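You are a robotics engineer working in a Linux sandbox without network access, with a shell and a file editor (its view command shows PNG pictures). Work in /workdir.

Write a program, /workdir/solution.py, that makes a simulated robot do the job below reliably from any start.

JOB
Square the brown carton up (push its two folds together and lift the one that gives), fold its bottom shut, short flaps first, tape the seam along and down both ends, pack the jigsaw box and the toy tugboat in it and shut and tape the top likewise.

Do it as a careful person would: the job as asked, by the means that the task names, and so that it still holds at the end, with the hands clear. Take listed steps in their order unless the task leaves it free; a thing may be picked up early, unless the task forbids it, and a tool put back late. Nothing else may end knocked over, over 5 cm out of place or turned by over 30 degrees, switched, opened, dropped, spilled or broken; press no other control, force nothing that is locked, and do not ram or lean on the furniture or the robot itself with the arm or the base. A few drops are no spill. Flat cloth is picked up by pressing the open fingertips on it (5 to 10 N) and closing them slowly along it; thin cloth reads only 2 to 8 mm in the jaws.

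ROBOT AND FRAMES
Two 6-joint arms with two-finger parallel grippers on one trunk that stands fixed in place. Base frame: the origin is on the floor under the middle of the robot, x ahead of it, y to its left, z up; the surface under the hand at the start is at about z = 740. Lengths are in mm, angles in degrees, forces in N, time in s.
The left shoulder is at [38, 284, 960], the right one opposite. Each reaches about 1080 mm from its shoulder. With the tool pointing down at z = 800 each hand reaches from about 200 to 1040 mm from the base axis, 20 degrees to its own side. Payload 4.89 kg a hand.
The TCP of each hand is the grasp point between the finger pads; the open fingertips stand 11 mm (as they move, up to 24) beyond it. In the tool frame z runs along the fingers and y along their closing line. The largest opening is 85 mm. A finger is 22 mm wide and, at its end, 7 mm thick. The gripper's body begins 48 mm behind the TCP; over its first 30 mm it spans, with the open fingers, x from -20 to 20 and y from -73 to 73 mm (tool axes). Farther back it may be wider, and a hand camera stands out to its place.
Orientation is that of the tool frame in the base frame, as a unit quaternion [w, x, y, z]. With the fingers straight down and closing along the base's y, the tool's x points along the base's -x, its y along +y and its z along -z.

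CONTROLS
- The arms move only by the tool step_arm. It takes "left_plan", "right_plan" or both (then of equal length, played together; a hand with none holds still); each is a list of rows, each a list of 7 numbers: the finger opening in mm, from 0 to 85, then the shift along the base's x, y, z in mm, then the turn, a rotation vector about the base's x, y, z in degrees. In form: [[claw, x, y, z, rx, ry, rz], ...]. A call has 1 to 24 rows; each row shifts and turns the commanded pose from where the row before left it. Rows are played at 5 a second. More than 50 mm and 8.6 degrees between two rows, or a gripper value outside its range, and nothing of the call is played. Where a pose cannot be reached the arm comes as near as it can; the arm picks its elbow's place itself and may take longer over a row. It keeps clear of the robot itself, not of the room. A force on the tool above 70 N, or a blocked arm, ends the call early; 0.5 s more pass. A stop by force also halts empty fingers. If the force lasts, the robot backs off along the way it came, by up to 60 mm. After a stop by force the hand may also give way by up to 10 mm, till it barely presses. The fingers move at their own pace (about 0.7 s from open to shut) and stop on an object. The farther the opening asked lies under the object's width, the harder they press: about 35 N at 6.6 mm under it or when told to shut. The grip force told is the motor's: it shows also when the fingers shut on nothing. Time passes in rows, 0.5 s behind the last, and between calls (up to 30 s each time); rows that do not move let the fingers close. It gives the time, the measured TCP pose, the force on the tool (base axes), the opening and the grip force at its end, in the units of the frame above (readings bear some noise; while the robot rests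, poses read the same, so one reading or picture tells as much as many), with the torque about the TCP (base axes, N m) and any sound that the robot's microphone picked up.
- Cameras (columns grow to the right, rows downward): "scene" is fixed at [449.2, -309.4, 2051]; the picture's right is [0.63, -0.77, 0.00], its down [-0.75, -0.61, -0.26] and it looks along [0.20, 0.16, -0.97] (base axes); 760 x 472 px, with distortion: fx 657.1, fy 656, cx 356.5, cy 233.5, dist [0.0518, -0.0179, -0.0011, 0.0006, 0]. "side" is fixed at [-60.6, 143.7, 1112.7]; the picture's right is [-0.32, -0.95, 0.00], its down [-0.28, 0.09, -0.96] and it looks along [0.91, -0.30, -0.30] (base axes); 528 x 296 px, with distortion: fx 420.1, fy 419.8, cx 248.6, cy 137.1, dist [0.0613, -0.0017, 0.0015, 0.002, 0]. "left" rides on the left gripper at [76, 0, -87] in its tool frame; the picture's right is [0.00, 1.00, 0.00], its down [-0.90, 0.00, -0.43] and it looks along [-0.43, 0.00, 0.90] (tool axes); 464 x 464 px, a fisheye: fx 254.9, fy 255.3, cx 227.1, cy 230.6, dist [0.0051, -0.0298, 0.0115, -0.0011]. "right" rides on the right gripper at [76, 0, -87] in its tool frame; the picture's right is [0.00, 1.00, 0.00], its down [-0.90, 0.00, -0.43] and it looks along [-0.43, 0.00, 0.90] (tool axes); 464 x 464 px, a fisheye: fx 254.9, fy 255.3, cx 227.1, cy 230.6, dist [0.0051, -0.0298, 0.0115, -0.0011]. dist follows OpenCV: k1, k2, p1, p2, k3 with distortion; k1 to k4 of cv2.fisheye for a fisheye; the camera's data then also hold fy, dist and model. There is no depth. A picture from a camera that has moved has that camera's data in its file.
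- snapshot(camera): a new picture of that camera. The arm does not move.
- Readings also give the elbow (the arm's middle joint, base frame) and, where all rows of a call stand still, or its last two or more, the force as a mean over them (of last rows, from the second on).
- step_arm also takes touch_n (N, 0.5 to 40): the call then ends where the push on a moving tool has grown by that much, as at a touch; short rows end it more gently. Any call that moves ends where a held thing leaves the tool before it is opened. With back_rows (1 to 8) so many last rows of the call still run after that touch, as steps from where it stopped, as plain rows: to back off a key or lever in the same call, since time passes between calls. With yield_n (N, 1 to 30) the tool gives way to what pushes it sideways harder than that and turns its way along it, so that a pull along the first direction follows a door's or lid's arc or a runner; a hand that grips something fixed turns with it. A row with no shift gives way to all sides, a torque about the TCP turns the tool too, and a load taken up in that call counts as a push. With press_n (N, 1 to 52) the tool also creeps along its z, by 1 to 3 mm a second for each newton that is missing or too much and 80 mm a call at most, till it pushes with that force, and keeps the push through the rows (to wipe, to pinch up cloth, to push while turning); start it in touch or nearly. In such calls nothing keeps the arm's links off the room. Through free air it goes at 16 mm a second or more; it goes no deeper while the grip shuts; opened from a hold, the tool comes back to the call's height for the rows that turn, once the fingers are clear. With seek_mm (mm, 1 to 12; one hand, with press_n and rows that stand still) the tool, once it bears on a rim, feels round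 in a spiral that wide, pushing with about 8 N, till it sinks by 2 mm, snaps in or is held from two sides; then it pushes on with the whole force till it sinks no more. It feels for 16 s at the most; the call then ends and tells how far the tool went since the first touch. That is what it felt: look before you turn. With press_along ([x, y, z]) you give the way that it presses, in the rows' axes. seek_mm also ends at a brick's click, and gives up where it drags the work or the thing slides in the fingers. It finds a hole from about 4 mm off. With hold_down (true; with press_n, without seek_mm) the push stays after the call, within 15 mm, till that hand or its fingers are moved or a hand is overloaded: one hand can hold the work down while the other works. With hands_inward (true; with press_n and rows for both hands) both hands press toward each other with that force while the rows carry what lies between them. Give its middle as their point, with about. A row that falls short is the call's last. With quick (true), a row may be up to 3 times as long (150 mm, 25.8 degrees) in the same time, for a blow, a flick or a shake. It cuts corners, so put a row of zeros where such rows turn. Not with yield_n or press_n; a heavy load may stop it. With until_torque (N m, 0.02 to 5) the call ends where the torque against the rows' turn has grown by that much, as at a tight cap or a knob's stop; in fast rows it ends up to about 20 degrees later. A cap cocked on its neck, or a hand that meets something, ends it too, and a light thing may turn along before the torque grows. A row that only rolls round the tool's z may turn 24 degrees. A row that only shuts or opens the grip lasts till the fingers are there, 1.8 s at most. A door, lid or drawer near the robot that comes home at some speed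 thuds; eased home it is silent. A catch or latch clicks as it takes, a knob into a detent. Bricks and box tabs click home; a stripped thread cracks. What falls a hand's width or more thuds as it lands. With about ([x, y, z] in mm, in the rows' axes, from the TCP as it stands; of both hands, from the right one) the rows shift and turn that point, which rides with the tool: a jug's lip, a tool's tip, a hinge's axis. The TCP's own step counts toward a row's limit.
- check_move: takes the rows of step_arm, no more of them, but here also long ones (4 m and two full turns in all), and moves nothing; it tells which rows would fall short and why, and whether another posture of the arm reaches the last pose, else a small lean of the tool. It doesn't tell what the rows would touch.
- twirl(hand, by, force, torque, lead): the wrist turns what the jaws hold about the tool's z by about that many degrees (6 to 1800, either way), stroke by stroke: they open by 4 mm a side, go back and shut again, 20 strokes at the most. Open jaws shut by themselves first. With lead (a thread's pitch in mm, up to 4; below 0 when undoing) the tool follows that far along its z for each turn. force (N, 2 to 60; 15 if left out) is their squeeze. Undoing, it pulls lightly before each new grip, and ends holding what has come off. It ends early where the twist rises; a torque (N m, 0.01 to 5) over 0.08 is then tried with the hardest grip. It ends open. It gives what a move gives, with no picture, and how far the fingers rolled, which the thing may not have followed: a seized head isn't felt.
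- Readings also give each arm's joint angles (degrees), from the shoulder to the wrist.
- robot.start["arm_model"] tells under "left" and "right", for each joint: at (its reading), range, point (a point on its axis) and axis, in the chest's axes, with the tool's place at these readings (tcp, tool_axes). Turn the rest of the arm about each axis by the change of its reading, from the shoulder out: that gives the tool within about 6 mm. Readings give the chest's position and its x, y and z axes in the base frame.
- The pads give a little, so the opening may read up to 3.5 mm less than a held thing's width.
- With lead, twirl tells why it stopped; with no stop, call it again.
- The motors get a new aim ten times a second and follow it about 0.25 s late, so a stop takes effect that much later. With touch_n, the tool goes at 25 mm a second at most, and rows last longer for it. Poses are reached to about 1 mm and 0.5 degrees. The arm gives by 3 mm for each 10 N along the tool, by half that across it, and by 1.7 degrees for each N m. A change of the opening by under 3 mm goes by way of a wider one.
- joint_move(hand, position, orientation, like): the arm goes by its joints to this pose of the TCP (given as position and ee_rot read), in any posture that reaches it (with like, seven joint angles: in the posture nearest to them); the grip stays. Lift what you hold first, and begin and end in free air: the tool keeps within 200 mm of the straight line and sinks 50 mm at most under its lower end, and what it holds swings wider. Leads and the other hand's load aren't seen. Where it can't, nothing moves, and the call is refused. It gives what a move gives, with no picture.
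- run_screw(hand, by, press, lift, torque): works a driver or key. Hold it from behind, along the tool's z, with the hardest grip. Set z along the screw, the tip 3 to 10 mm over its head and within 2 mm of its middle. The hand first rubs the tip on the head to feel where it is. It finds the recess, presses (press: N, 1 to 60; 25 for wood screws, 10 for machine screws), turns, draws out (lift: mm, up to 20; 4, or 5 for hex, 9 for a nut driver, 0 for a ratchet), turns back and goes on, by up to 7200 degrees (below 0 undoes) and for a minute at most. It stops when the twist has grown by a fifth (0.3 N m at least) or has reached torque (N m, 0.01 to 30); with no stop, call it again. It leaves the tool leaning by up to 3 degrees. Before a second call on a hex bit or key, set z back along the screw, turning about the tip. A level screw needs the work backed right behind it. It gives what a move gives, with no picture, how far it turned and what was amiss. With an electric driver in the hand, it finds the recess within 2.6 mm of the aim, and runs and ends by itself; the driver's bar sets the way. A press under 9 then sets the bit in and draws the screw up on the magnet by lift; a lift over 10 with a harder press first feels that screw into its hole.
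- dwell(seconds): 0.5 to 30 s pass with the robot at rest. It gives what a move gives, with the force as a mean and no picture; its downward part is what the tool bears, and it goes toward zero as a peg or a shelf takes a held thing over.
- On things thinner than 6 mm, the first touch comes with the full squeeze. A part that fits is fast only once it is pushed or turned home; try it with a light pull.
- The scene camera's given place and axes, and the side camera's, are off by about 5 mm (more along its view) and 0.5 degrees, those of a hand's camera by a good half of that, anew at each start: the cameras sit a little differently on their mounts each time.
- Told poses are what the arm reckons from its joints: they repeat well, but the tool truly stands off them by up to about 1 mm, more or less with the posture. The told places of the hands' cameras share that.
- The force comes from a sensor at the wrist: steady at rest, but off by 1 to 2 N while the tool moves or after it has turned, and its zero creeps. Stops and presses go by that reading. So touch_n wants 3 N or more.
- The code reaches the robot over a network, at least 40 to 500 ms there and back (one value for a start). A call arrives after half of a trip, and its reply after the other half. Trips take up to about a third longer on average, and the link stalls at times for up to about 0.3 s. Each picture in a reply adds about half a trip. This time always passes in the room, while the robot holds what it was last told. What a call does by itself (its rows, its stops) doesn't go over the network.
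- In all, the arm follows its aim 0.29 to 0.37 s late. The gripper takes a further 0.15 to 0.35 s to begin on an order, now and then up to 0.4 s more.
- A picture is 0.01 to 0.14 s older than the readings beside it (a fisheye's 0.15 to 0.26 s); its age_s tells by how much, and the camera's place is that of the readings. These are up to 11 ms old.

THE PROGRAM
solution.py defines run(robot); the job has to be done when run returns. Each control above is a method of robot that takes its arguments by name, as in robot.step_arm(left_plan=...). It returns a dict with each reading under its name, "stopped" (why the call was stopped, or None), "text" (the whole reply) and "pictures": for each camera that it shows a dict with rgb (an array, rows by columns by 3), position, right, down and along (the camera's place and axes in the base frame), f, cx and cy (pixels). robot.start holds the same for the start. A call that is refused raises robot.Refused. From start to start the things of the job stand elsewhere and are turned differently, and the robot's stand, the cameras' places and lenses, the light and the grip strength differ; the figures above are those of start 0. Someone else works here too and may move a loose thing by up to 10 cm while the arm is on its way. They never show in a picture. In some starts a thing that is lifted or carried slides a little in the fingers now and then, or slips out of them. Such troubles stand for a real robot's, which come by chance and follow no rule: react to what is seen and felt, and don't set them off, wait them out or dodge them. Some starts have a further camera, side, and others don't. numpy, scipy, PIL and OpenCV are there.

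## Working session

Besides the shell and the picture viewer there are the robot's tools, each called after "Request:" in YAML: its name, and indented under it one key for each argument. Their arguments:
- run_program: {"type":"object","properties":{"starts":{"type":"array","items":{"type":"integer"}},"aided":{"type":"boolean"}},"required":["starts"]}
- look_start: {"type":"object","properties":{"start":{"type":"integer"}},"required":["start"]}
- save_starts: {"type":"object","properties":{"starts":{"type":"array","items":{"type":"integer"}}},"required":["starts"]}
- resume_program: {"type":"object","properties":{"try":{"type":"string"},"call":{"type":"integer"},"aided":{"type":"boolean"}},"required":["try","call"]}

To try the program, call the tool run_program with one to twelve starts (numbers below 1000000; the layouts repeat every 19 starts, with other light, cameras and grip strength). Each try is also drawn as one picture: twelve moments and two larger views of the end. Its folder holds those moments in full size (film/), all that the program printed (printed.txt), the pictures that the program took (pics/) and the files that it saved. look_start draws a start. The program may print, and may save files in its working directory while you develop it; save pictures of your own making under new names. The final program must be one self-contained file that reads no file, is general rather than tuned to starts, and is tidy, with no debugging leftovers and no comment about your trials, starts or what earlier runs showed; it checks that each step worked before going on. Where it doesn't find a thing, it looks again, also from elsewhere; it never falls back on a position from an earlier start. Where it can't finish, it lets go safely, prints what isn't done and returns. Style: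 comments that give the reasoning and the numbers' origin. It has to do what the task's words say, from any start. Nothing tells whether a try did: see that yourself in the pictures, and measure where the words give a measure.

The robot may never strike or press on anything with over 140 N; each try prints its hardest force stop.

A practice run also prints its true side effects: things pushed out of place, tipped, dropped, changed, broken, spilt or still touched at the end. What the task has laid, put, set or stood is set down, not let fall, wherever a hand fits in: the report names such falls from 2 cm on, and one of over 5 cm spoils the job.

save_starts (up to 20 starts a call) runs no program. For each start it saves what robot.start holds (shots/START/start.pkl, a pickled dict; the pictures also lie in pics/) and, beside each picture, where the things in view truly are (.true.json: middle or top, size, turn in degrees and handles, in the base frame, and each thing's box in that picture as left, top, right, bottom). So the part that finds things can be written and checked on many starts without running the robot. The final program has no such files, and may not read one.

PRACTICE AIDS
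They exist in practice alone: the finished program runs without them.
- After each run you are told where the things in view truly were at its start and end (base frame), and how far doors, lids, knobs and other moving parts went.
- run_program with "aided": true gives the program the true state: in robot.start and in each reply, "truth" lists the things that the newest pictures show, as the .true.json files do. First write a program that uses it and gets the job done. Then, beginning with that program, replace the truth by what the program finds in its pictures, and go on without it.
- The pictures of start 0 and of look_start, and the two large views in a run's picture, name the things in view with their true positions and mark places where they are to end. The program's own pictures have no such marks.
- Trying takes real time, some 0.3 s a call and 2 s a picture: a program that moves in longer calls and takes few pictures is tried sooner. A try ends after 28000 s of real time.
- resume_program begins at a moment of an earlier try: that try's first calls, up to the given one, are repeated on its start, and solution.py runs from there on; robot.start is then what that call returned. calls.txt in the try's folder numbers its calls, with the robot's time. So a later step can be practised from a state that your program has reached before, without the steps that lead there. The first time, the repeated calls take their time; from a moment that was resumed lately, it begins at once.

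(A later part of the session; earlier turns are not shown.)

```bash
            raise Failed("can't make out the table's edge")
        # A close look at the carton tells by how much the scene camera is off (up to 25 mm).
        if any(self.look_at(hand, carton.at(), 340) and self.check('carton', [hand]) for hand in ('right', 'left')):
            self.scene_error = shift = self.places['carton'].at() - carton.at()
            self.room.edges = [(normal, offset + normal @ shift) for normal, offset in self.room.edges]
            self.find_leaflet(view)
            for name in ('gun', *TOY_GRIPS):
                place = self.places[name]
                self.note(name, Place(place.x + shift[0], place.y + shift[1], place.yaw))

    def find_leaflet(self, view):
        found = self.spotted([view], [FLAT_CARTON])
        if not found:
            return False
        carton = found[0].place
        # It stands behind the carton and faces it.
        seeds = [(carton.at() + 330 * heading(a))[:2] for a in (-10, 30, 70, 110)]
        fits = [search([view], LEAFLET, [seed], np.arange(-36, 37, 6) + np.degrees(np.arctan2(*(seed - carton.at()[:2])[::-1])) - 90, 140)
                for seed in seeds]
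        fit = max(fits, key=lambda fit: fit.match * min(fit.seen, 0.8))
        if fit.match < 0.35:
            return False
        place = Place(fit.place.x + self.scene_error[0], fit.place.y + self.scene_error[1], fit.place.yaw)
        self.room.put('leaflet', place, *LEAFLET_BLOCKS, BEHIND_LEAFLET)
        return True

    # ------------------------------------------------------------ squaring the carton and standing it up

    def slide_carton(self):
        """Slide the flat carton, under two fingertips, to where both hands can get at its folds."""
        def sliding(carton, goal, hand, u, lean, roll):
            def aim(place):
                point = place.at(u, 0, TABLE + 10)
                return {hand: touching(point, leaning(heading(place.yaw + roll), lean), 85, 1)}
            return [aim(Place(*(np.array(carton) + k * (np.array(goal) - np.array(carton))))) for k in np.linspace(0, 1, 5)]

        def choose(carton):
            def free(place):
                ring = place.points(cuboid(np.linspace(-186, 186, 9), np.linspace(-HALF_TUBE, HALF_TUBE, 7), (5,)))
                return min(self.room.gap(ring, ignore=('carton',)) - 8, self.room.inside(ring) + 60)
            moves = sorted(product(range(-200, 201, 20), range(-100, 101, 20), (0, -10, 10, -20, 20)),
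                           key=lambda m: np.hypot(m[0], m[1]) + 3 * abs(m[2]))
            for wanted in (20, 5):
                for move in moves:
                    goal = carton.moved(*move)
                    if (min(free(goal), free(carton.moved(*(np.array(move) / 2)))) > 0
                            and self.plan.squaring(goal.moved(-75)) > wanted):
                        ways = list(product(('right', 'left'), (0, -50, 50), (0, 20, 35), (180, 135, -135, 90, -90)))
                        margin, way = self.room.best(ways, lambda way: sliding(carton, goal, *way), floor=5)
                        if way:
                            return goal, way
            raise Failed("there is no place where both hands reach the carton's folds")

        goal, way = choose(self.places['carton'])
        hand = way[0]
        self.arms.park(OTHER[hand])
        carton = self.approach('carton', lambda place: shifted(sliding(place, goal, *way)[0], UP * 150))
        steps = sliding(carton, goal, *way)
        self.arms.move(shifted(steps[0], UP * 15))
        if not self.arms.move(shifted(steps[0], UP * -12), touch=4, stride=4):
            raise Failed("didn't feel the carton under the fingers")
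        press = UP * (self.arms.aims[hand].p[2] - steps[0][hand].p[2] - 4)     # about 10 N more
        self.arms.move(*[shifted(step, press) for step in steps], stride=12)
        self.arms.nudge({hand: UP * 150}, settle=1)
        self.note('carton', goal)
        if not self.check('carton', [hand]):
            self.find('carton')

    def square(self):
        """Push the two folds together, lift the left one, and bend the creases past square."""
        arms = self.arms
        for _ in range(3):
            if self.plan.squaring(self.places['carton'].moved(-75)) < 0:
                self.slide_carton()
        # The front wall's middle is 75 mm left of the flat carton's.
        front = self.approach('carton', lambda place: beside_folds(place.moved(-75), 14, HOVER)).moved(-75)
        target = self.plan_standing(front)
        low = beside_folds(front, 14, 0)
        arms.move(shifted(low, UP * 12), stride=30, touch=None)
        # The folds are only 7 mm thick, so each hand finds the table by touch.
        rise = {}
        for hand in HANDS:
            if not arms.nudge({hand: UP * -24}, touch=4, stride=3):
                raise Failed("didn't feel the table beside the carton")
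            aim = arms.aims[hand]
            rise[hand] = UP * ((aim.p + aim.R @ [FINGER_HALF_WIDTH, 0, tip_reach(SQUEEZE_GAP)])[2] - TABLE)
        if max(abs(z[2]) for z in rise.values()) > 5:
            raise Failed('a hand came down on something beside the carton')

        def pressing(place, opening, tilt, force=None):
            return {hand: aim.plus(rise[hand]) for hand, aim in on_folds(place, opening, tilt, force).items()}

        def tips():
            poses = {hand: arms.pose(hand) for hand in HANDS}
            return {hand: aim.p + aim.R @ [-FINGER_HALF_WIDTH, 0, tip_reach(SQUEEZE_GAP)] for hand, aim in poses.items()}

        right = pressing(front, 2, 2, 0)['right'].plus(UP * -1)
        arms.move({'right': right.plus(front.u * 12)})
        if not arms.move({'right': right.plus(front.u * -40)}, touch=5, stride=4):
            raise Failed("the carton isn't between the hands")
        met = tips()
        if abs((met['right'] - met['left']) @ front.u - fold_span(0)) > 12:
            raise Failed("the hands haven't met the carton's folds")
        front = front.moved(((met['left'] + met['right']) / 2 - front.at(75)) @ front.u)
        arms.move(pressing(front, 2, 2), stride=4)
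        # The right wall stays on the table until the left fold has given, then the carton rolls onto one edge.
        arms.move(*[pressing(front, a, 2) for a in (4, 6, 9, 12, 15)], stride=5)
        arms.move(*[pressing(front, a, np.interp(a, (15, 50), (2, level_tilt(50)))) for a in range(20, 51, 5)], stride=8)
        diamond = pressing(front, OVERBEND, level_tilt(OVERBEND))
        arms.move(*[pressing(front, a, level_tilt(a)) for a in range(60, 121, 10)], diamond, stride=12)
        # Held like this it is carried, over the toys, to where both hands can get at its open end.
        way = [Place(*(np.array(front) + k * (np.array(target) - np.array(front)))) for k in np.linspace(0, 1, 7)]
        carried = [shifted(pressing(place, 116, level_tilt(116)), UP * 50) for place in way]
        arms.move(*carried, pressing(target, 116, level_tilt(116)), stride=25)
        arms.move(*[{hand: aim.plus(rise[hand]) for hand, aim in step.items()} for step in landing(target)], stride=12)
        leaving = leaving_folds(target)
        arms.move(*leaving[:-1], stride=12)
        arms.move(leaving[-1])
        self.note('carton', target, lying_tube(LANDED))

    def plan_standing(self, front):
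        """Choose where the carton is to stand, and return where it has to lie before that."""
        best = (0, None, None)
        for margin, spot in self.plan.work_spots(self.places['carton'])[:8]:
            landing_margin, target = self.plan.landing_for(spot, front)
            if min(margin, landing_margin) > best[0]:
                best = (min(margin, landing_margin), spot, target)
            if best[0] >= min(15, margin):
                break
        if best[1] is None:
            raise Failed('there is no room on the table to work on the carton')
        self.spot = best[1]
        return best[2]

    def stand_up(self):
        """Pinch the two short bottom flaps and stand the carton on its top flaps."""
        arms = self.arms
        tubes = {angle: lying_tube(angle) for angle in range(50, 101, 10)}

        def grip(front, angle):
            pitch = self.chosen(self.plan.standing(front, angle, self.spot), 'stand the carton up')
            return pinching(tube_middle(front, angle), rot(UP, front.yaw), angle, pitch, 70), pitch

        front = self.approach('carton', lambda place: shifted(backed(grip(place, LANDED)[0], 70), UP * 40), list(tubes.values()))
        angle = next((a for a, shape in tubes.items() if shape is self.shapes['carton']), LANDED)
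        step, pitch = grip(front, angle)
        arms.move(backed(step, 45))
        if arms.move(step, stride=8, touch=6):
            raise Failed('a finger ran into the carton')
        arms.set_gap(0, *HANDS)
        self.expect_gap(BOARD, 2.2, 'the bottom flaps', *HANDS)
        arms.loads = {hand: NO_LOAD for hand in HANDS}
        swing = standing_up(front, angle, self.spot, pitch)
        arms.move(*swing[:-1], stride=25)
        self.expect_gap(BOARD, 2.2, 'the bottom flaps', *HANDS)
        self.set_down(swing[-1], 18, 'carton')
        arms.set_gap(40, *HANDS)
        arms.move(backed({hand: arms.aims[hand] for hand in HANDS}, 70))
        self.note('carton', self.spot, standing_box(BOTTOM_UP, 0, 0))

    def expect_gap(self, width, tolerance, what, *hands):
        for hand in hands:
            if abs(self.arms.pose(hand).gap - width) > tolerance:
                raise Slipped(f"the {hand} hand isn't holding {what}")

    def set_down(self, above, depth, name):
        """Lower what the hands hold from the step above, by depth at most, until it rests."""
        self.arms.move(above, stride=20)
        if not self.arms.move(shifted(above, UP * -depth), stride=3, touch=3):
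            raise Failed(f"didn't feel the {name} touch down")
        for hand in above:
            self.arms.loads.pop(hand, None)

    # ------------------------------------------------------------ folding

    def fold_short_flaps(self, hinge):
        def fold(box):
            return self.chosen(self.plan.flaps(box, hinge, False), 'fold the short flaps')

        spread = (0,) if hinge == BOTTOM_UP else (-30, -20, -10)
        box = self.approach('carton', lambda box: backed(outside_flaps(box, hinge, fold(box)), 65),
                            [standing_box(hinge, long, 0) for long in spread])
        way = fold(box)
        self.arms.move(outside_flaps(box, hinge, way), stride=25)
        arc = [on_flaps(box, hinge, way, angle) for angle in np.linspace(0, OVERFOLD, 12)]
        if self.arms.move(*arc, stride=12, touch=25):
            raise Failed("the short flaps don't go down")
        self.arms.wait(25)
        self.arms.move(*arc[:5:-1], shifted(arc[6], UP * 100), stride=25)
        self.note('carton', box, standing_box(hinge, spread[len(spread) // 2], 90))

    def fold_long_flaps(self, hinge):
        def fold(box):
            return self.chosen(self.plan.flaps(box, hinge, True), 'fold the long flaps')

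        spread = (0,) if hinge == BOTTOM_UP else (-30, -20, -10)
        box = self.approach('carton', lambda box: backed(outside_flaps(box, hinge, fold(box)), 65),
                            [standing_box(hinge, long, 90) for long in spread])
        way = fold(box)
        self.arms.move(outside_flaps(box, hinge, way), stride=25)
        arc = [on_flaps(box, hinge, way, angle) for angle in (-15, 0, 15, 30, 45, 60, 75, 86)]
        if self.arms.move(*arc, stride=12, touch=22):
            raise Failed('the long flaps jam on the short ones')
        self.arms.move(shifted(on_flaps(box, hinge, way, 90), UP * -4), stride=4)
        self.arms.wait(20)
        self.arms.move(*arc[:3:-1], backed(arc[4], 50), stride=20)
        self.note('carton', box, standing_box(hinge, 50, 90))

    # ------------------------------------------------------------ taping

    def take_gun(self):
        arms = self.arms
        gun = self.approach('gun', lambda place: {'right': on_gun(place).opened(85).back(90).plus(UP * 40)})
        self.gun_home = self.gun_home or gun
        grip = on_gun(gun)
        arms.move({'right': grip.back(55)})
        if arms.move({'right': grip}, stride=8, touch=5):
            raise Failed('a finger ran into the tape gun')
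        arms.set_gap(0, 'right')
        self.expect_gap(22, 3.5, "the gun's handle", 'right')
        arms.loads['right'] = GUN_LOAD
        self.room.remove('gun')
        arms.nudge({'right': UP * 90}, stride=20)

    def put_gun_back(self):
        arms, grip = self.arms, on_gun(self.gun_home).opened(0)
        arms.travel({'right': grip.plus(UP * 90)})
        self.set_down({'right': grip.plus(UP * 12)}, 22, 'tape gun')
        self.note('gun', self.gun_home)
        arms.set_gap(GUN_GRIP.gap, 'right')
        arms.move({'right': arms.aims['right'].back(70)}, {'right': arms.aims['right'].back(90).plus(UP * 40)})

    def hold_down(self, aim, force):
        """Press the left hand down with this force on the shut flaps, where aim has it just touching."""
        arms = self.arms
        zero = arms.tare()['left']
        arms.move({'left': aim.plus(UP * 12)}, stride=15)
        depth = force * 0.5     # arm and fingers together give by 0.5 to 0.6 mm for each newton
        for _ in range(3):
            arms.move({'left': aim.plus(UP * -depth)}, stride=5, settle=2)
            missing = force - (arms.force('left') - zero)[2]
            if abs(missing) < 0.2 * force:
                break
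            depth += np.clip(missing * 0.55, -6, 6)
        self.holding_down = True
        if abs(missing) > 0.5 * force or abs(depth - 0.57 * force) > 8:
            raise Failed("the flaps don't lie flat under the hand")

    def tape(self, hinge):
        """Hold the long flaps shut with the left hand and draw the gun along the seam with the right."""
        arms = self.arms
        arms.park('right')
        box = self.approach('carton', lambda box: {'left': across_seam(box, hinge).plus(UP * HOVER)},
                            [standing_box(hinge, long, 90) for long in (35, 50, 70)])
        swing = self.chosen(self.plan.taping(box, hinge), 'tape the seam')
        self.hold_down(across_seam(box, hinge), 23)
        self.note('carton', box, standing_box(hinge))
        self.take_gun()
        arms.travel({'right': rolling(box, hinge, END + 18, 35, 8)})
        arms.move({'right': rolling(box, hinge, END + 18, -TAIL, 5)}, stride=25)
        roller = Roller(arms, box, hinge)
        roller.up_far_end()
        roller.along_top(HAND_OVER)
        # The tape holds the flaps shut now, so the left hand can get out of the gun's way.
        side = beside_seam(box, hinge, swing)
        lifted = across_seam(box, hinge).plus(UP * 25)
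        arms.move({'left': lifted}, stride=10)
        arms.move({'left': lifted.plus(box.v * 130)})
        arms.travel({'left': side.plus(UP * 30)}, ignore=('carton',), settle=0)
        self.hold_down(side, 14)
        roller.along_top(-LONG_FLAP_HALF)
        roller.down_near_end()
        arms.move({'right': rolling(box, hinge, -END - 45, 40, 30), 'left': side.plus(UP * 60)}, stride=25)
        self.holding_down = False
        self.put_gun_back()

    # ------------------------------------------------------------ turning over

    def turn_over(self):
        """Tip the carton twice by a quarter turn, clamped between the hands' fingertips."""
        box = self.places['carton']
        clamp = self.chosen(self.plan.turning_over(box), 'turn the carton over')
        start, side, end, _ = tipping_heights(clamp)
        axis = np.array([0, 1.0, 0]) if clamp.long else np.array([1.0, 0, 0])
        corners = (standing_box(BOTTOM_UP).parts[0] - UP * HALF_TUBE) @ rot(axis * clamp.left_side, clamp.last - clamp.first).T
        self.tip(clamp, start, side, Shape([corners + UP * (side - TABLE)], 'card', 360))
        self.tip(clamp, side, end, standing_box(UPRIGHT, 0, 0))

    def tip(self, clamp, start, end, shape):
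        arms, high = self.arms, tipping_heights(clamp)[3]
        box = self.approach('carton', lambda box: clamping(box, box.at(z=start + 130), clamp, clamp.first, 35))

        def held(z, pitch, extra):
            return clamping(box, box.at(z=z), clamp, pitch, extra)

        arms.move(held(start, clamp.first, 35), stride=30)
        arms.move(held(start, clamp.first, 9), stride=12)
        zero, extra = arms.tare(), -10 * GIVE
        across = unit(arms.aims['left'].p - arms.aims['right'].p)
        for _ in range(3):
            arms.move(held(start, clamp.first, extra), stride=3, settle=2)
            force = (arms.force('left') - zero['left'] - arms.force('right') + zero['right']) @ across / 2
            if 8 < force < 15:
                break
            extra -= np.clip((11 - force) * GIVE, -3, 3)
        else:
            raise Failed("the carton isn't between the hands")
        arms.move(held(high, clamp.first, extra), stride=15)
        arms.move(*[held(high, pitch, extra) for pitch in np.linspace(clamp.first, clamp.last, 16)[1:]])
        self.set_down(held(end + 9, clamp.last, extra), 18, 'carton')
        arms.move(held(end + 2, clamp.last, 8), stride=5)
        arms.move(held(end + 2, clamp.last, 35), held(end + 150, clamp.last, 45))
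        self.note('carton', box, shape)

    # ------------------------------------------------------------ packing

    def spread_flaps(self):
        """Bend the long top flaps outward: upright, they leave no room for a hand with its camera."""
        def inside(box):
            way = self.chosen(self.plan.flaps(box, UPRIGHT, True), 'spread the flaps')
            upright = on_flaps(box, UPRIGHT, way, 0, outward=True)
            return way, {hand: aim.plus(unit((box.at() - aim.p) * [1, 1, 0]) * 26) for hand, aim in upright.items()}

        box = self.approach('carton', lambda box: shifted(inside(box)[1], UP * 110))
        way, start = inside(box)
        self.arms.move(shifted(start, UP * 45))
        if self.arms.move(start, stride=12, touch=8):
            raise Failed('a finger came down on a flap')
        arc = [on_flaps(box, UPRIGHT, way, angle, outward=True) for angle in (-10, -25, -40, -55, -68, -78)]
        self.arms.move(*arc, stride=10)
        self.arms.move(*arc[-2::-1], start, shifted(start, UP * 70), stride=20)
        self.note('carton', box, standing_box(UPRIGHT, -20, 0))

    def pack(self, name):
        arms, width = self.arms, TOY_GRIPS[name][2]
        side = 1 if name == 'jigsaw box' else -1

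        def reaching(place, hand, flip):
            grip = on_toy(name, place, flip).opened(width + 26)
            return [{hand: grip.plus(UP * HOVER)}, {hand: grip}]

        def lowering(box, hand, flip):
            inside = in_box(name, box, side, flip)
            return [{hand: inside.plus(UP * 205)}, {hand: inside}]

        hand, flip = self.chosen(self.room.best(product(HANDS, (1, -1)), lambda way: reaching(self.places[name], *way),
                                                ignore=(name,)), f'pick up the {name}')
        arms.park(OTHER[hand])
        place = self.approach(name, lambda place: reaching(place, hand, flip)[0])
        grip = reaching(place, hand, flip)[1]
        arms.move(shifted(grip, UP * 40))
        if arms.move(grip, stride=8, touch=4):
            raise Failed(f'a finger came down on the {name}')
        arms.set_gap(0, hand)
        self.expect_gap(width - 1, 4, f'the {name}', hand)
        arms.loads[hand] = TOY_LOAD
        self.room.remove(name)
        arms.nudge({hand: UP * 70}, stride=25)
        flip = self.chosen(self.room.best((1, -1), lambda flip: lowering(self.places['carton'], hand, flip)), f'pack the {name}')
        box = self.approach('carton', lambda box: lowering(box, hand, flip)[0],
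                            [standing_box(UPRIGHT, long, 0) for long in (-30, -20, -10)])
        over, inside = lowering(box, hand, flip)
        self.expect_gap(width - 1, 4, f'the {name}', hand)
        arms.move(over)
        if arms.move(shifted(inside, UP * 14), stride=10, touch=7):
            raise Failed(f"the {name} doesn't go into the carton")
        self.set_down(shifted(inside, UP * 14), 28, name)
        arms.set_gap(width + 12, hand)
        arms.move({hand: over[hand].opened(width + 12)}, stride=25, settle=1)
        self.packed.append(name)
        arms.view(hand)

    def steps(self):
        return [('find the things', self.survey),
                ('square the carton up', self.square),
                ('stand it bottom up', self.stand_up),
                ('fold the short bottom flaps', lambda: self.fold_short_flaps(BOTTOM_UP)),
                ('fold the long bottom flaps', lambda: self.fold_long_flaps(BOTTOM_UP)),
                ('tape the bottom', lambda: self.tape(BOTTOM_UP)),
                ('turn the carton over', self.turn_over),
                ('spread its top flaps', self.spread_flaps),
                ('pack the jigsaw box', lambda: self.pack('jigsaw box')),
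                ('pack the toy tugboat', lambda: self.pack('toy tugboat')),
                ('fold the short top flaps', lambda: self.fold_short_flaps(UPRIGHT)),
                ('fold the long top flaps', lambda: self.fold_long_flaps(UPRIGHT)),
                ('tape the top', lambda: self.tape(UPRIGHT)),
                ('take the hands away', self.arms.park)]


class Roller:
    """One pass of the gun's roller: up the far end, along the seam, down the near end.

    Tape sticks where the roller presses with 3 N or more, and parts when the roller goes more than
    30 mm without pressing. Over 9 N sideways twists the gun in the fingers. The roller's true place
    is known only to a few mm, so each surface is found by feel and the force is trimmed on the way.
    """
    WALL_FORCE, TOP_FORCE = 5.5, 7.5
    GIVE_ALONG, GIVE_ACROSS = 0.6, 1.9      # mm for each newton, along and across the gun

    def __init__(self, arms, box, hinge):
        self.arms, self.box, self.hinge = arms, box, hinge
        self.zero = arms.tare()['right']
        self.error = np.zeros(2)    # along the seam and upward: where the surfaces are felt to be
        self.u = END

    def give(self, push, pitch):
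        """How far the roller is pushed away by a force (along the seam, upward)."""
        along = np.array([sind(pitch), -cosd(pitch)])
        return self.GIVE_ACROSS * push + (self.GIVE_ALONG - self.GIVE_ACROSS) * along * (along @ push)

    def go(self, *stops, stride=5.0):
        """Each stop is (u, height, pitch, force on the roller along the seam, the same upward)."""
        steps = []
        for u, height, pitch, *push in stops:
            u, height = np.array([u, height]) + self.error - self.give(np.array(push, float), pitch)
            steps.append({'right': rolling(self.box, self.hinge, u, height, pitch)})
        self.arms.move(*steps, stride=stride, settle=2)
        felt = self.arms.force('right') - self.zero
        return np.array([felt @ self.box.u, felt[2]])

    def press(self, *stops, tries=2, stride=5.0):
        """Go through the stops, then trim until the last one's force is met. False if it isn't."""
        pitch, push = stops[-1][2], np.array(stops[-1][3:], float)
        normal = unit(push)
        for _ in range(tries):
            missing = norm(push) - self.go(*stops, stride=stride) @ normal
            self.error -= normal * np.clip(missing * (self.give(normal, pitch) @ normal), -5, 5) * (abs(missing) > 0.7)
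            if abs(missing) < 1.6:
                return True
            stops = stops[-1:]
        return False

    def up_far_end(self):
        wall, top = self.WALL_FORCE, self.TOP_FORCE
        if not self.press((END, -TAIL, 5, wall / 2, 0), tries=5, stride=3):
            raise Failed("the roller doesn't meet the carton's end")
        self.press((END, -TAIL, 5, wall, 0))
        self.press((END, -20, 7, wall, 0))
        # The long flaps' ends make a small step: take it lightly, with the gun trailing.
        self.go((END, -4, 10, wall, 0), (END - 2, 4, 14, 3.5, 1.5), (END - 7, 11, 21, 1.5, 1),
                (HALF_LONG, ROLLER_RADIUS + 2, 28, 0, 0), (102, ROLLER_RADIUS + 2, 30, 0, 0), stride=3)
        self.u = 102
        if not self.press((self.u, ROLLER_RADIUS, 30, 0, top), tries=5, stride=2):
            raise Failed("the roller doesn't meet the flaps")

    def along_top(self, end):
        for self.u in np.linspace(self.u, end, int((self.u - end) / 45) + 2)[1:]:
            if not self.press((self.u, ROLLER_RADIUS, 30 if self.u > -90 else 35, 0, self.TOP_FORCE), tries=4):
                raise Failed('the roller has lost the seam')

    def down_near_end(self):
        wall = self.WALL_FORCE
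        self.go((-HALF_LONG - 2, 9, 38, 0, 4), (-END + 5, 4, 42, -1.2, 1.6), (-END, -3, 45, -1, 0), stride=3)
        if not self.press((-END, -8, 45, -wall, 0), tries=4, stride=3):
            raise Failed("the roller doesn't meet the carton's near end")
        self.press((-END, -28, 48, -wall, 0))
        self.press((-END, -TAIL - 3, 48, -wall, 0))
        # Drawn away from the wall, the tape parts at the blade.
        self.go((-END - 2, -TAIL - 3, 48, 0, 0), (-END - 45, -TAIL - 3, 41, 0, 0))


def run(robot):
    job = Job(robot)
    for name, step in job.steps():
        step()
E
cd ../dev; cat > hook.py <<'E'
# ======== development hook: logging, checkpoints, watchdog
import os as _os, pickle as _pk, time as _time, threading as _th, traceback as _tb, base64 as _b64
_LOG=open('log.txt','a'); _T0=_time.time()
def log(*a): print(*a,file=_LOG,flush=True)
def _r(v,n=0): return str(np.round(np.asarray(v,float),n).astype(int if n==0 else float).tolist()).replace(' ','')
class _Spy:
    def __init__(s,robot,n): s._r=robot; s.n=n; s.start=robot.start; s.Refused=robot.Refused; s.T={}; s.t=0; s._see(robot.start); s.pics=0
    def _see(s,r):
        s.t=r.get('t',s.t)
        if r.get('truth'): s.T={**s.T,**{o['name']:o for o in r['truth']}}; s.now={o['name']:o for o in r['truth']}
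    def __getattr__(s,k):
        def f(**kw):
            s.n+=1; r=getattr(s._r,k)(**kw); s._see(r)
            odd=[l for l in r['text'].split('\n') if l and not l.startswith(('stops so far','left_','right_','chest','t:','truth','left joints allow','right joints allow')) and 'as much as was asked' not in l]
            if k=='snapshot':
                s.pics+=1; _pk.dump((r['pictures'][kw['camera']],_JOB.arms.reading and {q:v for q,v in _JOB.arms.reading.items() if q not in('pictures','truth')},dict(s.T)),open(f'v{s.n:03d}_{kw["camera"]}.pkl','wb'))
            elif odd and odd!=['heard: rip'] and not(kw.get('touch_n') and len(odd)==1 and 'touch' in odd[0] and _os.environ.get('x','1')=='0'): log(f'   !{s.n}',' | '.join(odd).replace('; the commanded pose is now the measured one','')[:150])
            return r
        return f
def _state(T):
    s=''; c=T.get('brown carton')
    if c: s+=f"C{_r(c['centre'])} y{c['yaw']:.0f} t{c['tilt']:.0f} "
    for n in sorted(T):
        if 'now' in T[n] and 'carton' in n and abs(T[n]['now'])>1.5:
            w=n.split()[2:]
            if w[1]=='wall':
                if w[0]=='left': s+=f"W={T[n]['now']:.0f} "
            else: s+=('K' if w[0]=='back' else w[0][0].upper())+w[1][0]+f"={T[n]['now']:.0f} "
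    return s
def _true(T,name,shape):
    o=T.get({'carton':'brown carton','gun':'red tape gun'}.get(name,name))
    if not o: return None
    P=Place(*o['centre'][:2],o['yaw'])
    if name!='carton': return P
    if shape is FLAT_CARTON: return P.moved(75)
    if o['tilt']<45: return P
    k=T.get('brown carton back wall'); l=T.get('brown carton left wall')
    if not k: return None
    d=(np.array(k['centre'])-o['centre']); return Place(*(np.array(o['centre'])+d/2)[:2],np.degrees(np.arctan2(d[1],d[0]))-90)
def _wrap(cls,name,after):
    f=getattr(cls,name)
    def g(self,*a,**k):
        r=f(self,*a,**k); after(self,r,*a,**k); return r
    setattr(cls,name,g)
_fit=[None]
_refine0=refine
def refine(*a,**k):
    r=_refine0(*a,**k)
    if _fit[0] is None or r.match>_fit[0].match: _fit[0]=r
    return r
def _after_check(job,ok,name,*a,**k):
    p=job.places[name]; t=_true(_SPY.T,name,job.shapes[name]); f=_fit[0]; _fit[0]=None
    log(f'  check#{_SPY.n} {name} {ok} m{f.match:.2f} s{f.seen:.2f}',_r(p),'' if t is None else 'err'+_r([p.x-t.x,p.y-t.y,wrap(p.yaw-t.yaw,180)],1),_state(_SPY.T) if name=='carton' else '')
_wrap(Job,'check',_after_check)
_wrap(Job,'find',lambda job,r,name,*a: log(f'  find#{_SPY.n}',name,_r(job.places[name])))
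_wrap(Job,'plan_standing',lambda job,r,*a: log('  spot',_r(job.spot),'landing',_r(r)))
_RL=[]
_wrap(Roller,'go',lambda s,r,*a,**k: _RL.append(f'{a[-1][0]:.0f},{a[-1][1]:.0f}:{r[0]:.1f},{r[1]:.1f}'+('' if not s.error.any() else f'e{s.error[0]:.0f},{s.error[1]:.0f}')))
def run(robot):
    global _JOB,_SPY
    t=_th.Timer(WATCHDOG,lambda:_os._exit(3)); t.daemon=True; t.start()
    _SPY=spy=_Spy(robot,0); _JOB=job=Job(spy); first=0
    if RESUME:
        d=_pk.loads(_b64.b64decode(RESUME)); first=d['step']; spy.n=d['n']; spy.T={**d['T'],**spy.T}
        job.room.blocks,job.room.edges=d['room']
        for k,v in d['job'].items(): setattr(job,k,_unpack(v))
        job.arms.aims={h:Aim(*v) for h,v in d['aims'].items()}; job.arms.told=dict(job.arms.aims)
        if job.shapes['carton'].parts[0].shape==FLAT_CARTON.parts[0].shape and np.allclose(job.shapes['carton'].parts[0],FLAT_CARTON.parts[0]): job.shapes['carton']=FLAT_CARTON
    def checkpoint(k,name):
        if _RL: log('  roller',' '.join(_RL)); _RL.clear()
        log(f'== {k} {name} call {spy.n} t={spy.t:.0f} real={_time.time()-_T0:.0f}',_state(spy.T))
        _pk.dump(dict(step=k,n=spy.n,T=spy.T,room=(job.room.blocks,job.room.edges),aims={h:tuple(v) for h,v in job.arms.aims.items()},
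            job={k:_pack(v) for k,v in vars(job).items() if k not in('room','plan','arms')}),open(f'ck{k}.pkl','wb'))
    steps=job.steps()
    def wrapped(k,name,f):
        def g():
            checkpoint(k,name)
            try: return f()
            except Exception as e:
                if _RL: log('  roller',' '.join(_RL)); _RL.clear()
                fr=[x for x in _tb.extract_tb(e.__traceback__) if x.name not in('g','<lambda>')]
                log(f'  FAIL#{spy.n}',repr(e),' < '.join(f'{x.name}:{x.lineno}' for x in fr[::-1][:5]),_state(spy.T)); raise
        return g
    job.steps=lambda:[(n,wrapped(k,n,f)) for k,(n,f) in enumerate(steps)][first:LAST]
    try:
        if hasattr(job,'work'): job.work()
        else:
            for n,f in job.steps(): f()
    except Exception as e: log('ABORT',repr(e)); job.arms.view('scene')
    checkpoint(99,'end')
def _pack(v):
    if isinstance(v,tuple) and hasattr(v,'_fields'): return ('@',type(v).__name__,tuple(_pack(x) for x in v))
    if isinstance(v,dict): return {k:_pack(x) for k,x in v.items()}
    return v
def _unpack(v):
    if isinstance(v,tuple) and len(v)==3 and isinstance(v[0],str) and v[0]=='@': return globals()[v[1]](*[_unpack(x) for x in v[2]])
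    if isinstance(v,dict): return {k:_unpack(x) for k,x in v.items()}
    return v
E
cat > mk.py <<'E'
#!/usr/bin/env python3
"mk.py [last=N] [run step] : dev build of solution.py; with run+step resumes from that checkpoint"
import sys,glob,base64,pickle,os
a=sys.argv[1:]; last=None; wd=2400
for x in list(a):
    if x.startswith('last='): last=int(x[5:]); a.remove(x)
    if x.startswith('wd='): wd=int(x[3:]); a.remove(x)
res=None
if a:
    run=glob.glob(f'/workdir/runs/{int(a[0]):03d}_*')[0]; b=open(f'{run}/ck{a[1]}.pkl','rb').read(); res=base64.b64encode(b).decode(); print('resume',os.path.basename(run),'call',pickle.loads(b)['n'])
open('/workdir/dev/cfg.py','w').write(f'WATCHDOG={wd}\nLAST={last}\nRESUME={res!r}\n')
os.system('/workdir/dev/build.py cfg.py hook.py')
E
chmod +x mk.py; ./build.py; cat > t.py <<'E'
from lay import *
import sys
class R: pass
for i in map(int,sys.argv[1:]):
    r,d=room_of(i); rb=R(); rb.start=S=cam.start(i); job=Job(rb); job.room.blocks=r.blocks; job.room.edges=r.edges; job.places['carton']=C=d['brown carton']; t0=time.time()
    try: t=job.plan_standing(C.moved(-75)); s=f'spot {np.round(job.spot)} m{job.plan.spot_margin(job.spot,0):.0f} land {np.round(t)} {job.plan.standing(t,75,job.spot)} moved {t.distance(C.moved(-75)):.0f}'
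    except Failed as e: s=str(e)
    t1=time.time(); V=View(S['pictures']['scene'],arms(S)); lf=d['leaflet']; ok=job.find_leaflet(V)
    print(i,s,'%.0fs'%(t1-t0),ok,np.round(job.room.blocks['leaflet'][0][0][:2]-lf.at(0,97.5)[:2]),[(int(np.degrees(np.arctan2(n[1],n[0]))),int(o-n@lf.at())) for n,o in table_edges(V,C.at())],'%.0fs'%(time.time()-t1),flush=True)
E
(timeout 500 python3 t.py 0 1 2 3 4 5 6 7 8 9 > o1.txt 2>&1 & timeout 500 python3 t.py 10 11 12 13 14 15 16 17 18 > o2.txt 2>&1; wait); cat o1.txt o2.txt | sed 's/np.float64//'; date
```

```text
0 spot [ 660. -125.  -20.] m27 land [ 703. -160.  -55.] ((25.149298973894417), 22) moved 40 6s True [-6. -1.] [(42, -480), (-49, -476), (-167, 222)] 1s
1 spot [ 680. -159.  -20.] m29 land [ 718. -127.  -55.] ((21.32713587176596), 22) moved 0 4s True [-6. 11.] [(-48, -489)] 1s
2 spot [ 660. -129.   20.] m27 land [ 639. -128.  -55.] ((48.42306874495071), 45) moved 0 5s True [-1.  8.] [(42, -477), (-48, -491)] 1s
3 spot [ 660. -137.  -20.] m30 land [ 679. -143.  -55.] ((32.62437800543688), 22) moved 40 7s True [-0. -3.] [(26, -309), (-49, -475)] 1s
4 there is no room on the table to work on the carton 8s True [-6. -1.] [(42, -483), (-48, -483)] 1s
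5 spot [600. -20. -10.] m36 land [586.   7. -40.] ((20.802410428359792), 22) moved 40 7s True [-11.  -8.] [(25, -298), (-49, -474)] 1s
6 spot [600. -37. -10.] m31 land [616. -41. -40.] ((34.41870337275367), 22) moved 0 6s True [22.  5.] [(-162, 253), (25, -287), (-48, -466)] 1s
7 spot [640. -65. -30.] m36 land [638. -37. -40.] ((9.622640007447671), 22) moved 0 12s True [-544.    3.] [(42, -540), (-48, -464)] 1s
8 there is no room on the table to work on the carton 4s True [-0.  2.] [(-94, -484), (-4, -293)] 1s
9 spot [600. -26. -20.] m29 land [637.  40. -40.] ((23.709517944082393), 22) moved 40 9s True [-6.  4.] [(42, -477), (-49, -494)] 1s
10 there is no room on the table to work on the carton 6s True [-4.  2.] [(-48, -490), (23, -300)] 1s
11 spot [ 680. -155.  -20.] m30 land [ 711. -189.  -55.] ((19.02628728152422), 22) moved 0 5s True [-12.   4.] [(42, -479), (-48, -490)] 1s
12 spot [640. -71. -10.] m26 land [655. -32. -40.] ((17.028242738749384), 22) moved 40 6s True [ 1. -0.] [(-48, -483), (40, -226)] 1s
13 spot [640. -91. -30.] m31 land [700. -99. -55.] ((25.686624906007296), 22) moved 89 5s True [-3.  3.] [(-48, -470), (42, -525)] 1s
14 there is no room on the table to work on the carton 20s True [ 4. -9.] [(-48, -481), (40, -256)] 1s
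15 spot [620. -74. -40.] m32 land [644. -56. -40.] ((41.59037661589522), 22) moved 40 7s True [-7.  3.] [(23, -277), (-48, -481)] 1s
16 there is no room on the table to work on the carton 11s True [-83.   2.] [(87, -482), (-3, -565)] 1s
17 spot [600. -15. -20.] m31 land [637. -21. -40.] ((15.179568265857256), 22) moved 57 11s True [-540.   82.] [(-48, -487), (42, -462), (-173, 221)] 1s
18 spot [660. -94. -20.] m34 land [667. -30. -55.] ((4.9664219251995405), 22) moved 40 13s True [14.  7.] [(42, -461), (-48, -471)] 1s
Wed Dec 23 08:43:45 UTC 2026
```

```bash
cd /workdir; ls; ls src dev; wc -l src/*.py
```

```text
__pycache__
dev
pics
runs
shots
solution.py
src
start0
dev:
build.py
cam.py
e1.py
e10.py
e11.py
e12.py
e13.py
e14.py
e15.py
e16.py
e17.py
e18.py
e19.py
e2.py
e20.py
e3.py
e4.py
e5.py
e6.py
e7.py
e8.py
e9.py
gunpos.py
hook.py
l.sh
lay.pkl
lay.py
lib0.py
mk.py
o1.txt
o2.txt
sol.py
t.py
t2.py
tv.py
v.py
wd.py
why.py

src:
p1_geom.py
p2_vision.py
p3_poses.py
p4_arms.py
p5_job.py
  286 src/p1_geom.py
  256 src/p2_vision.py
  337 src/p3_poses.py
  191 src/p4_arms.py
  593 src/p5_job.py
 1663 total
```

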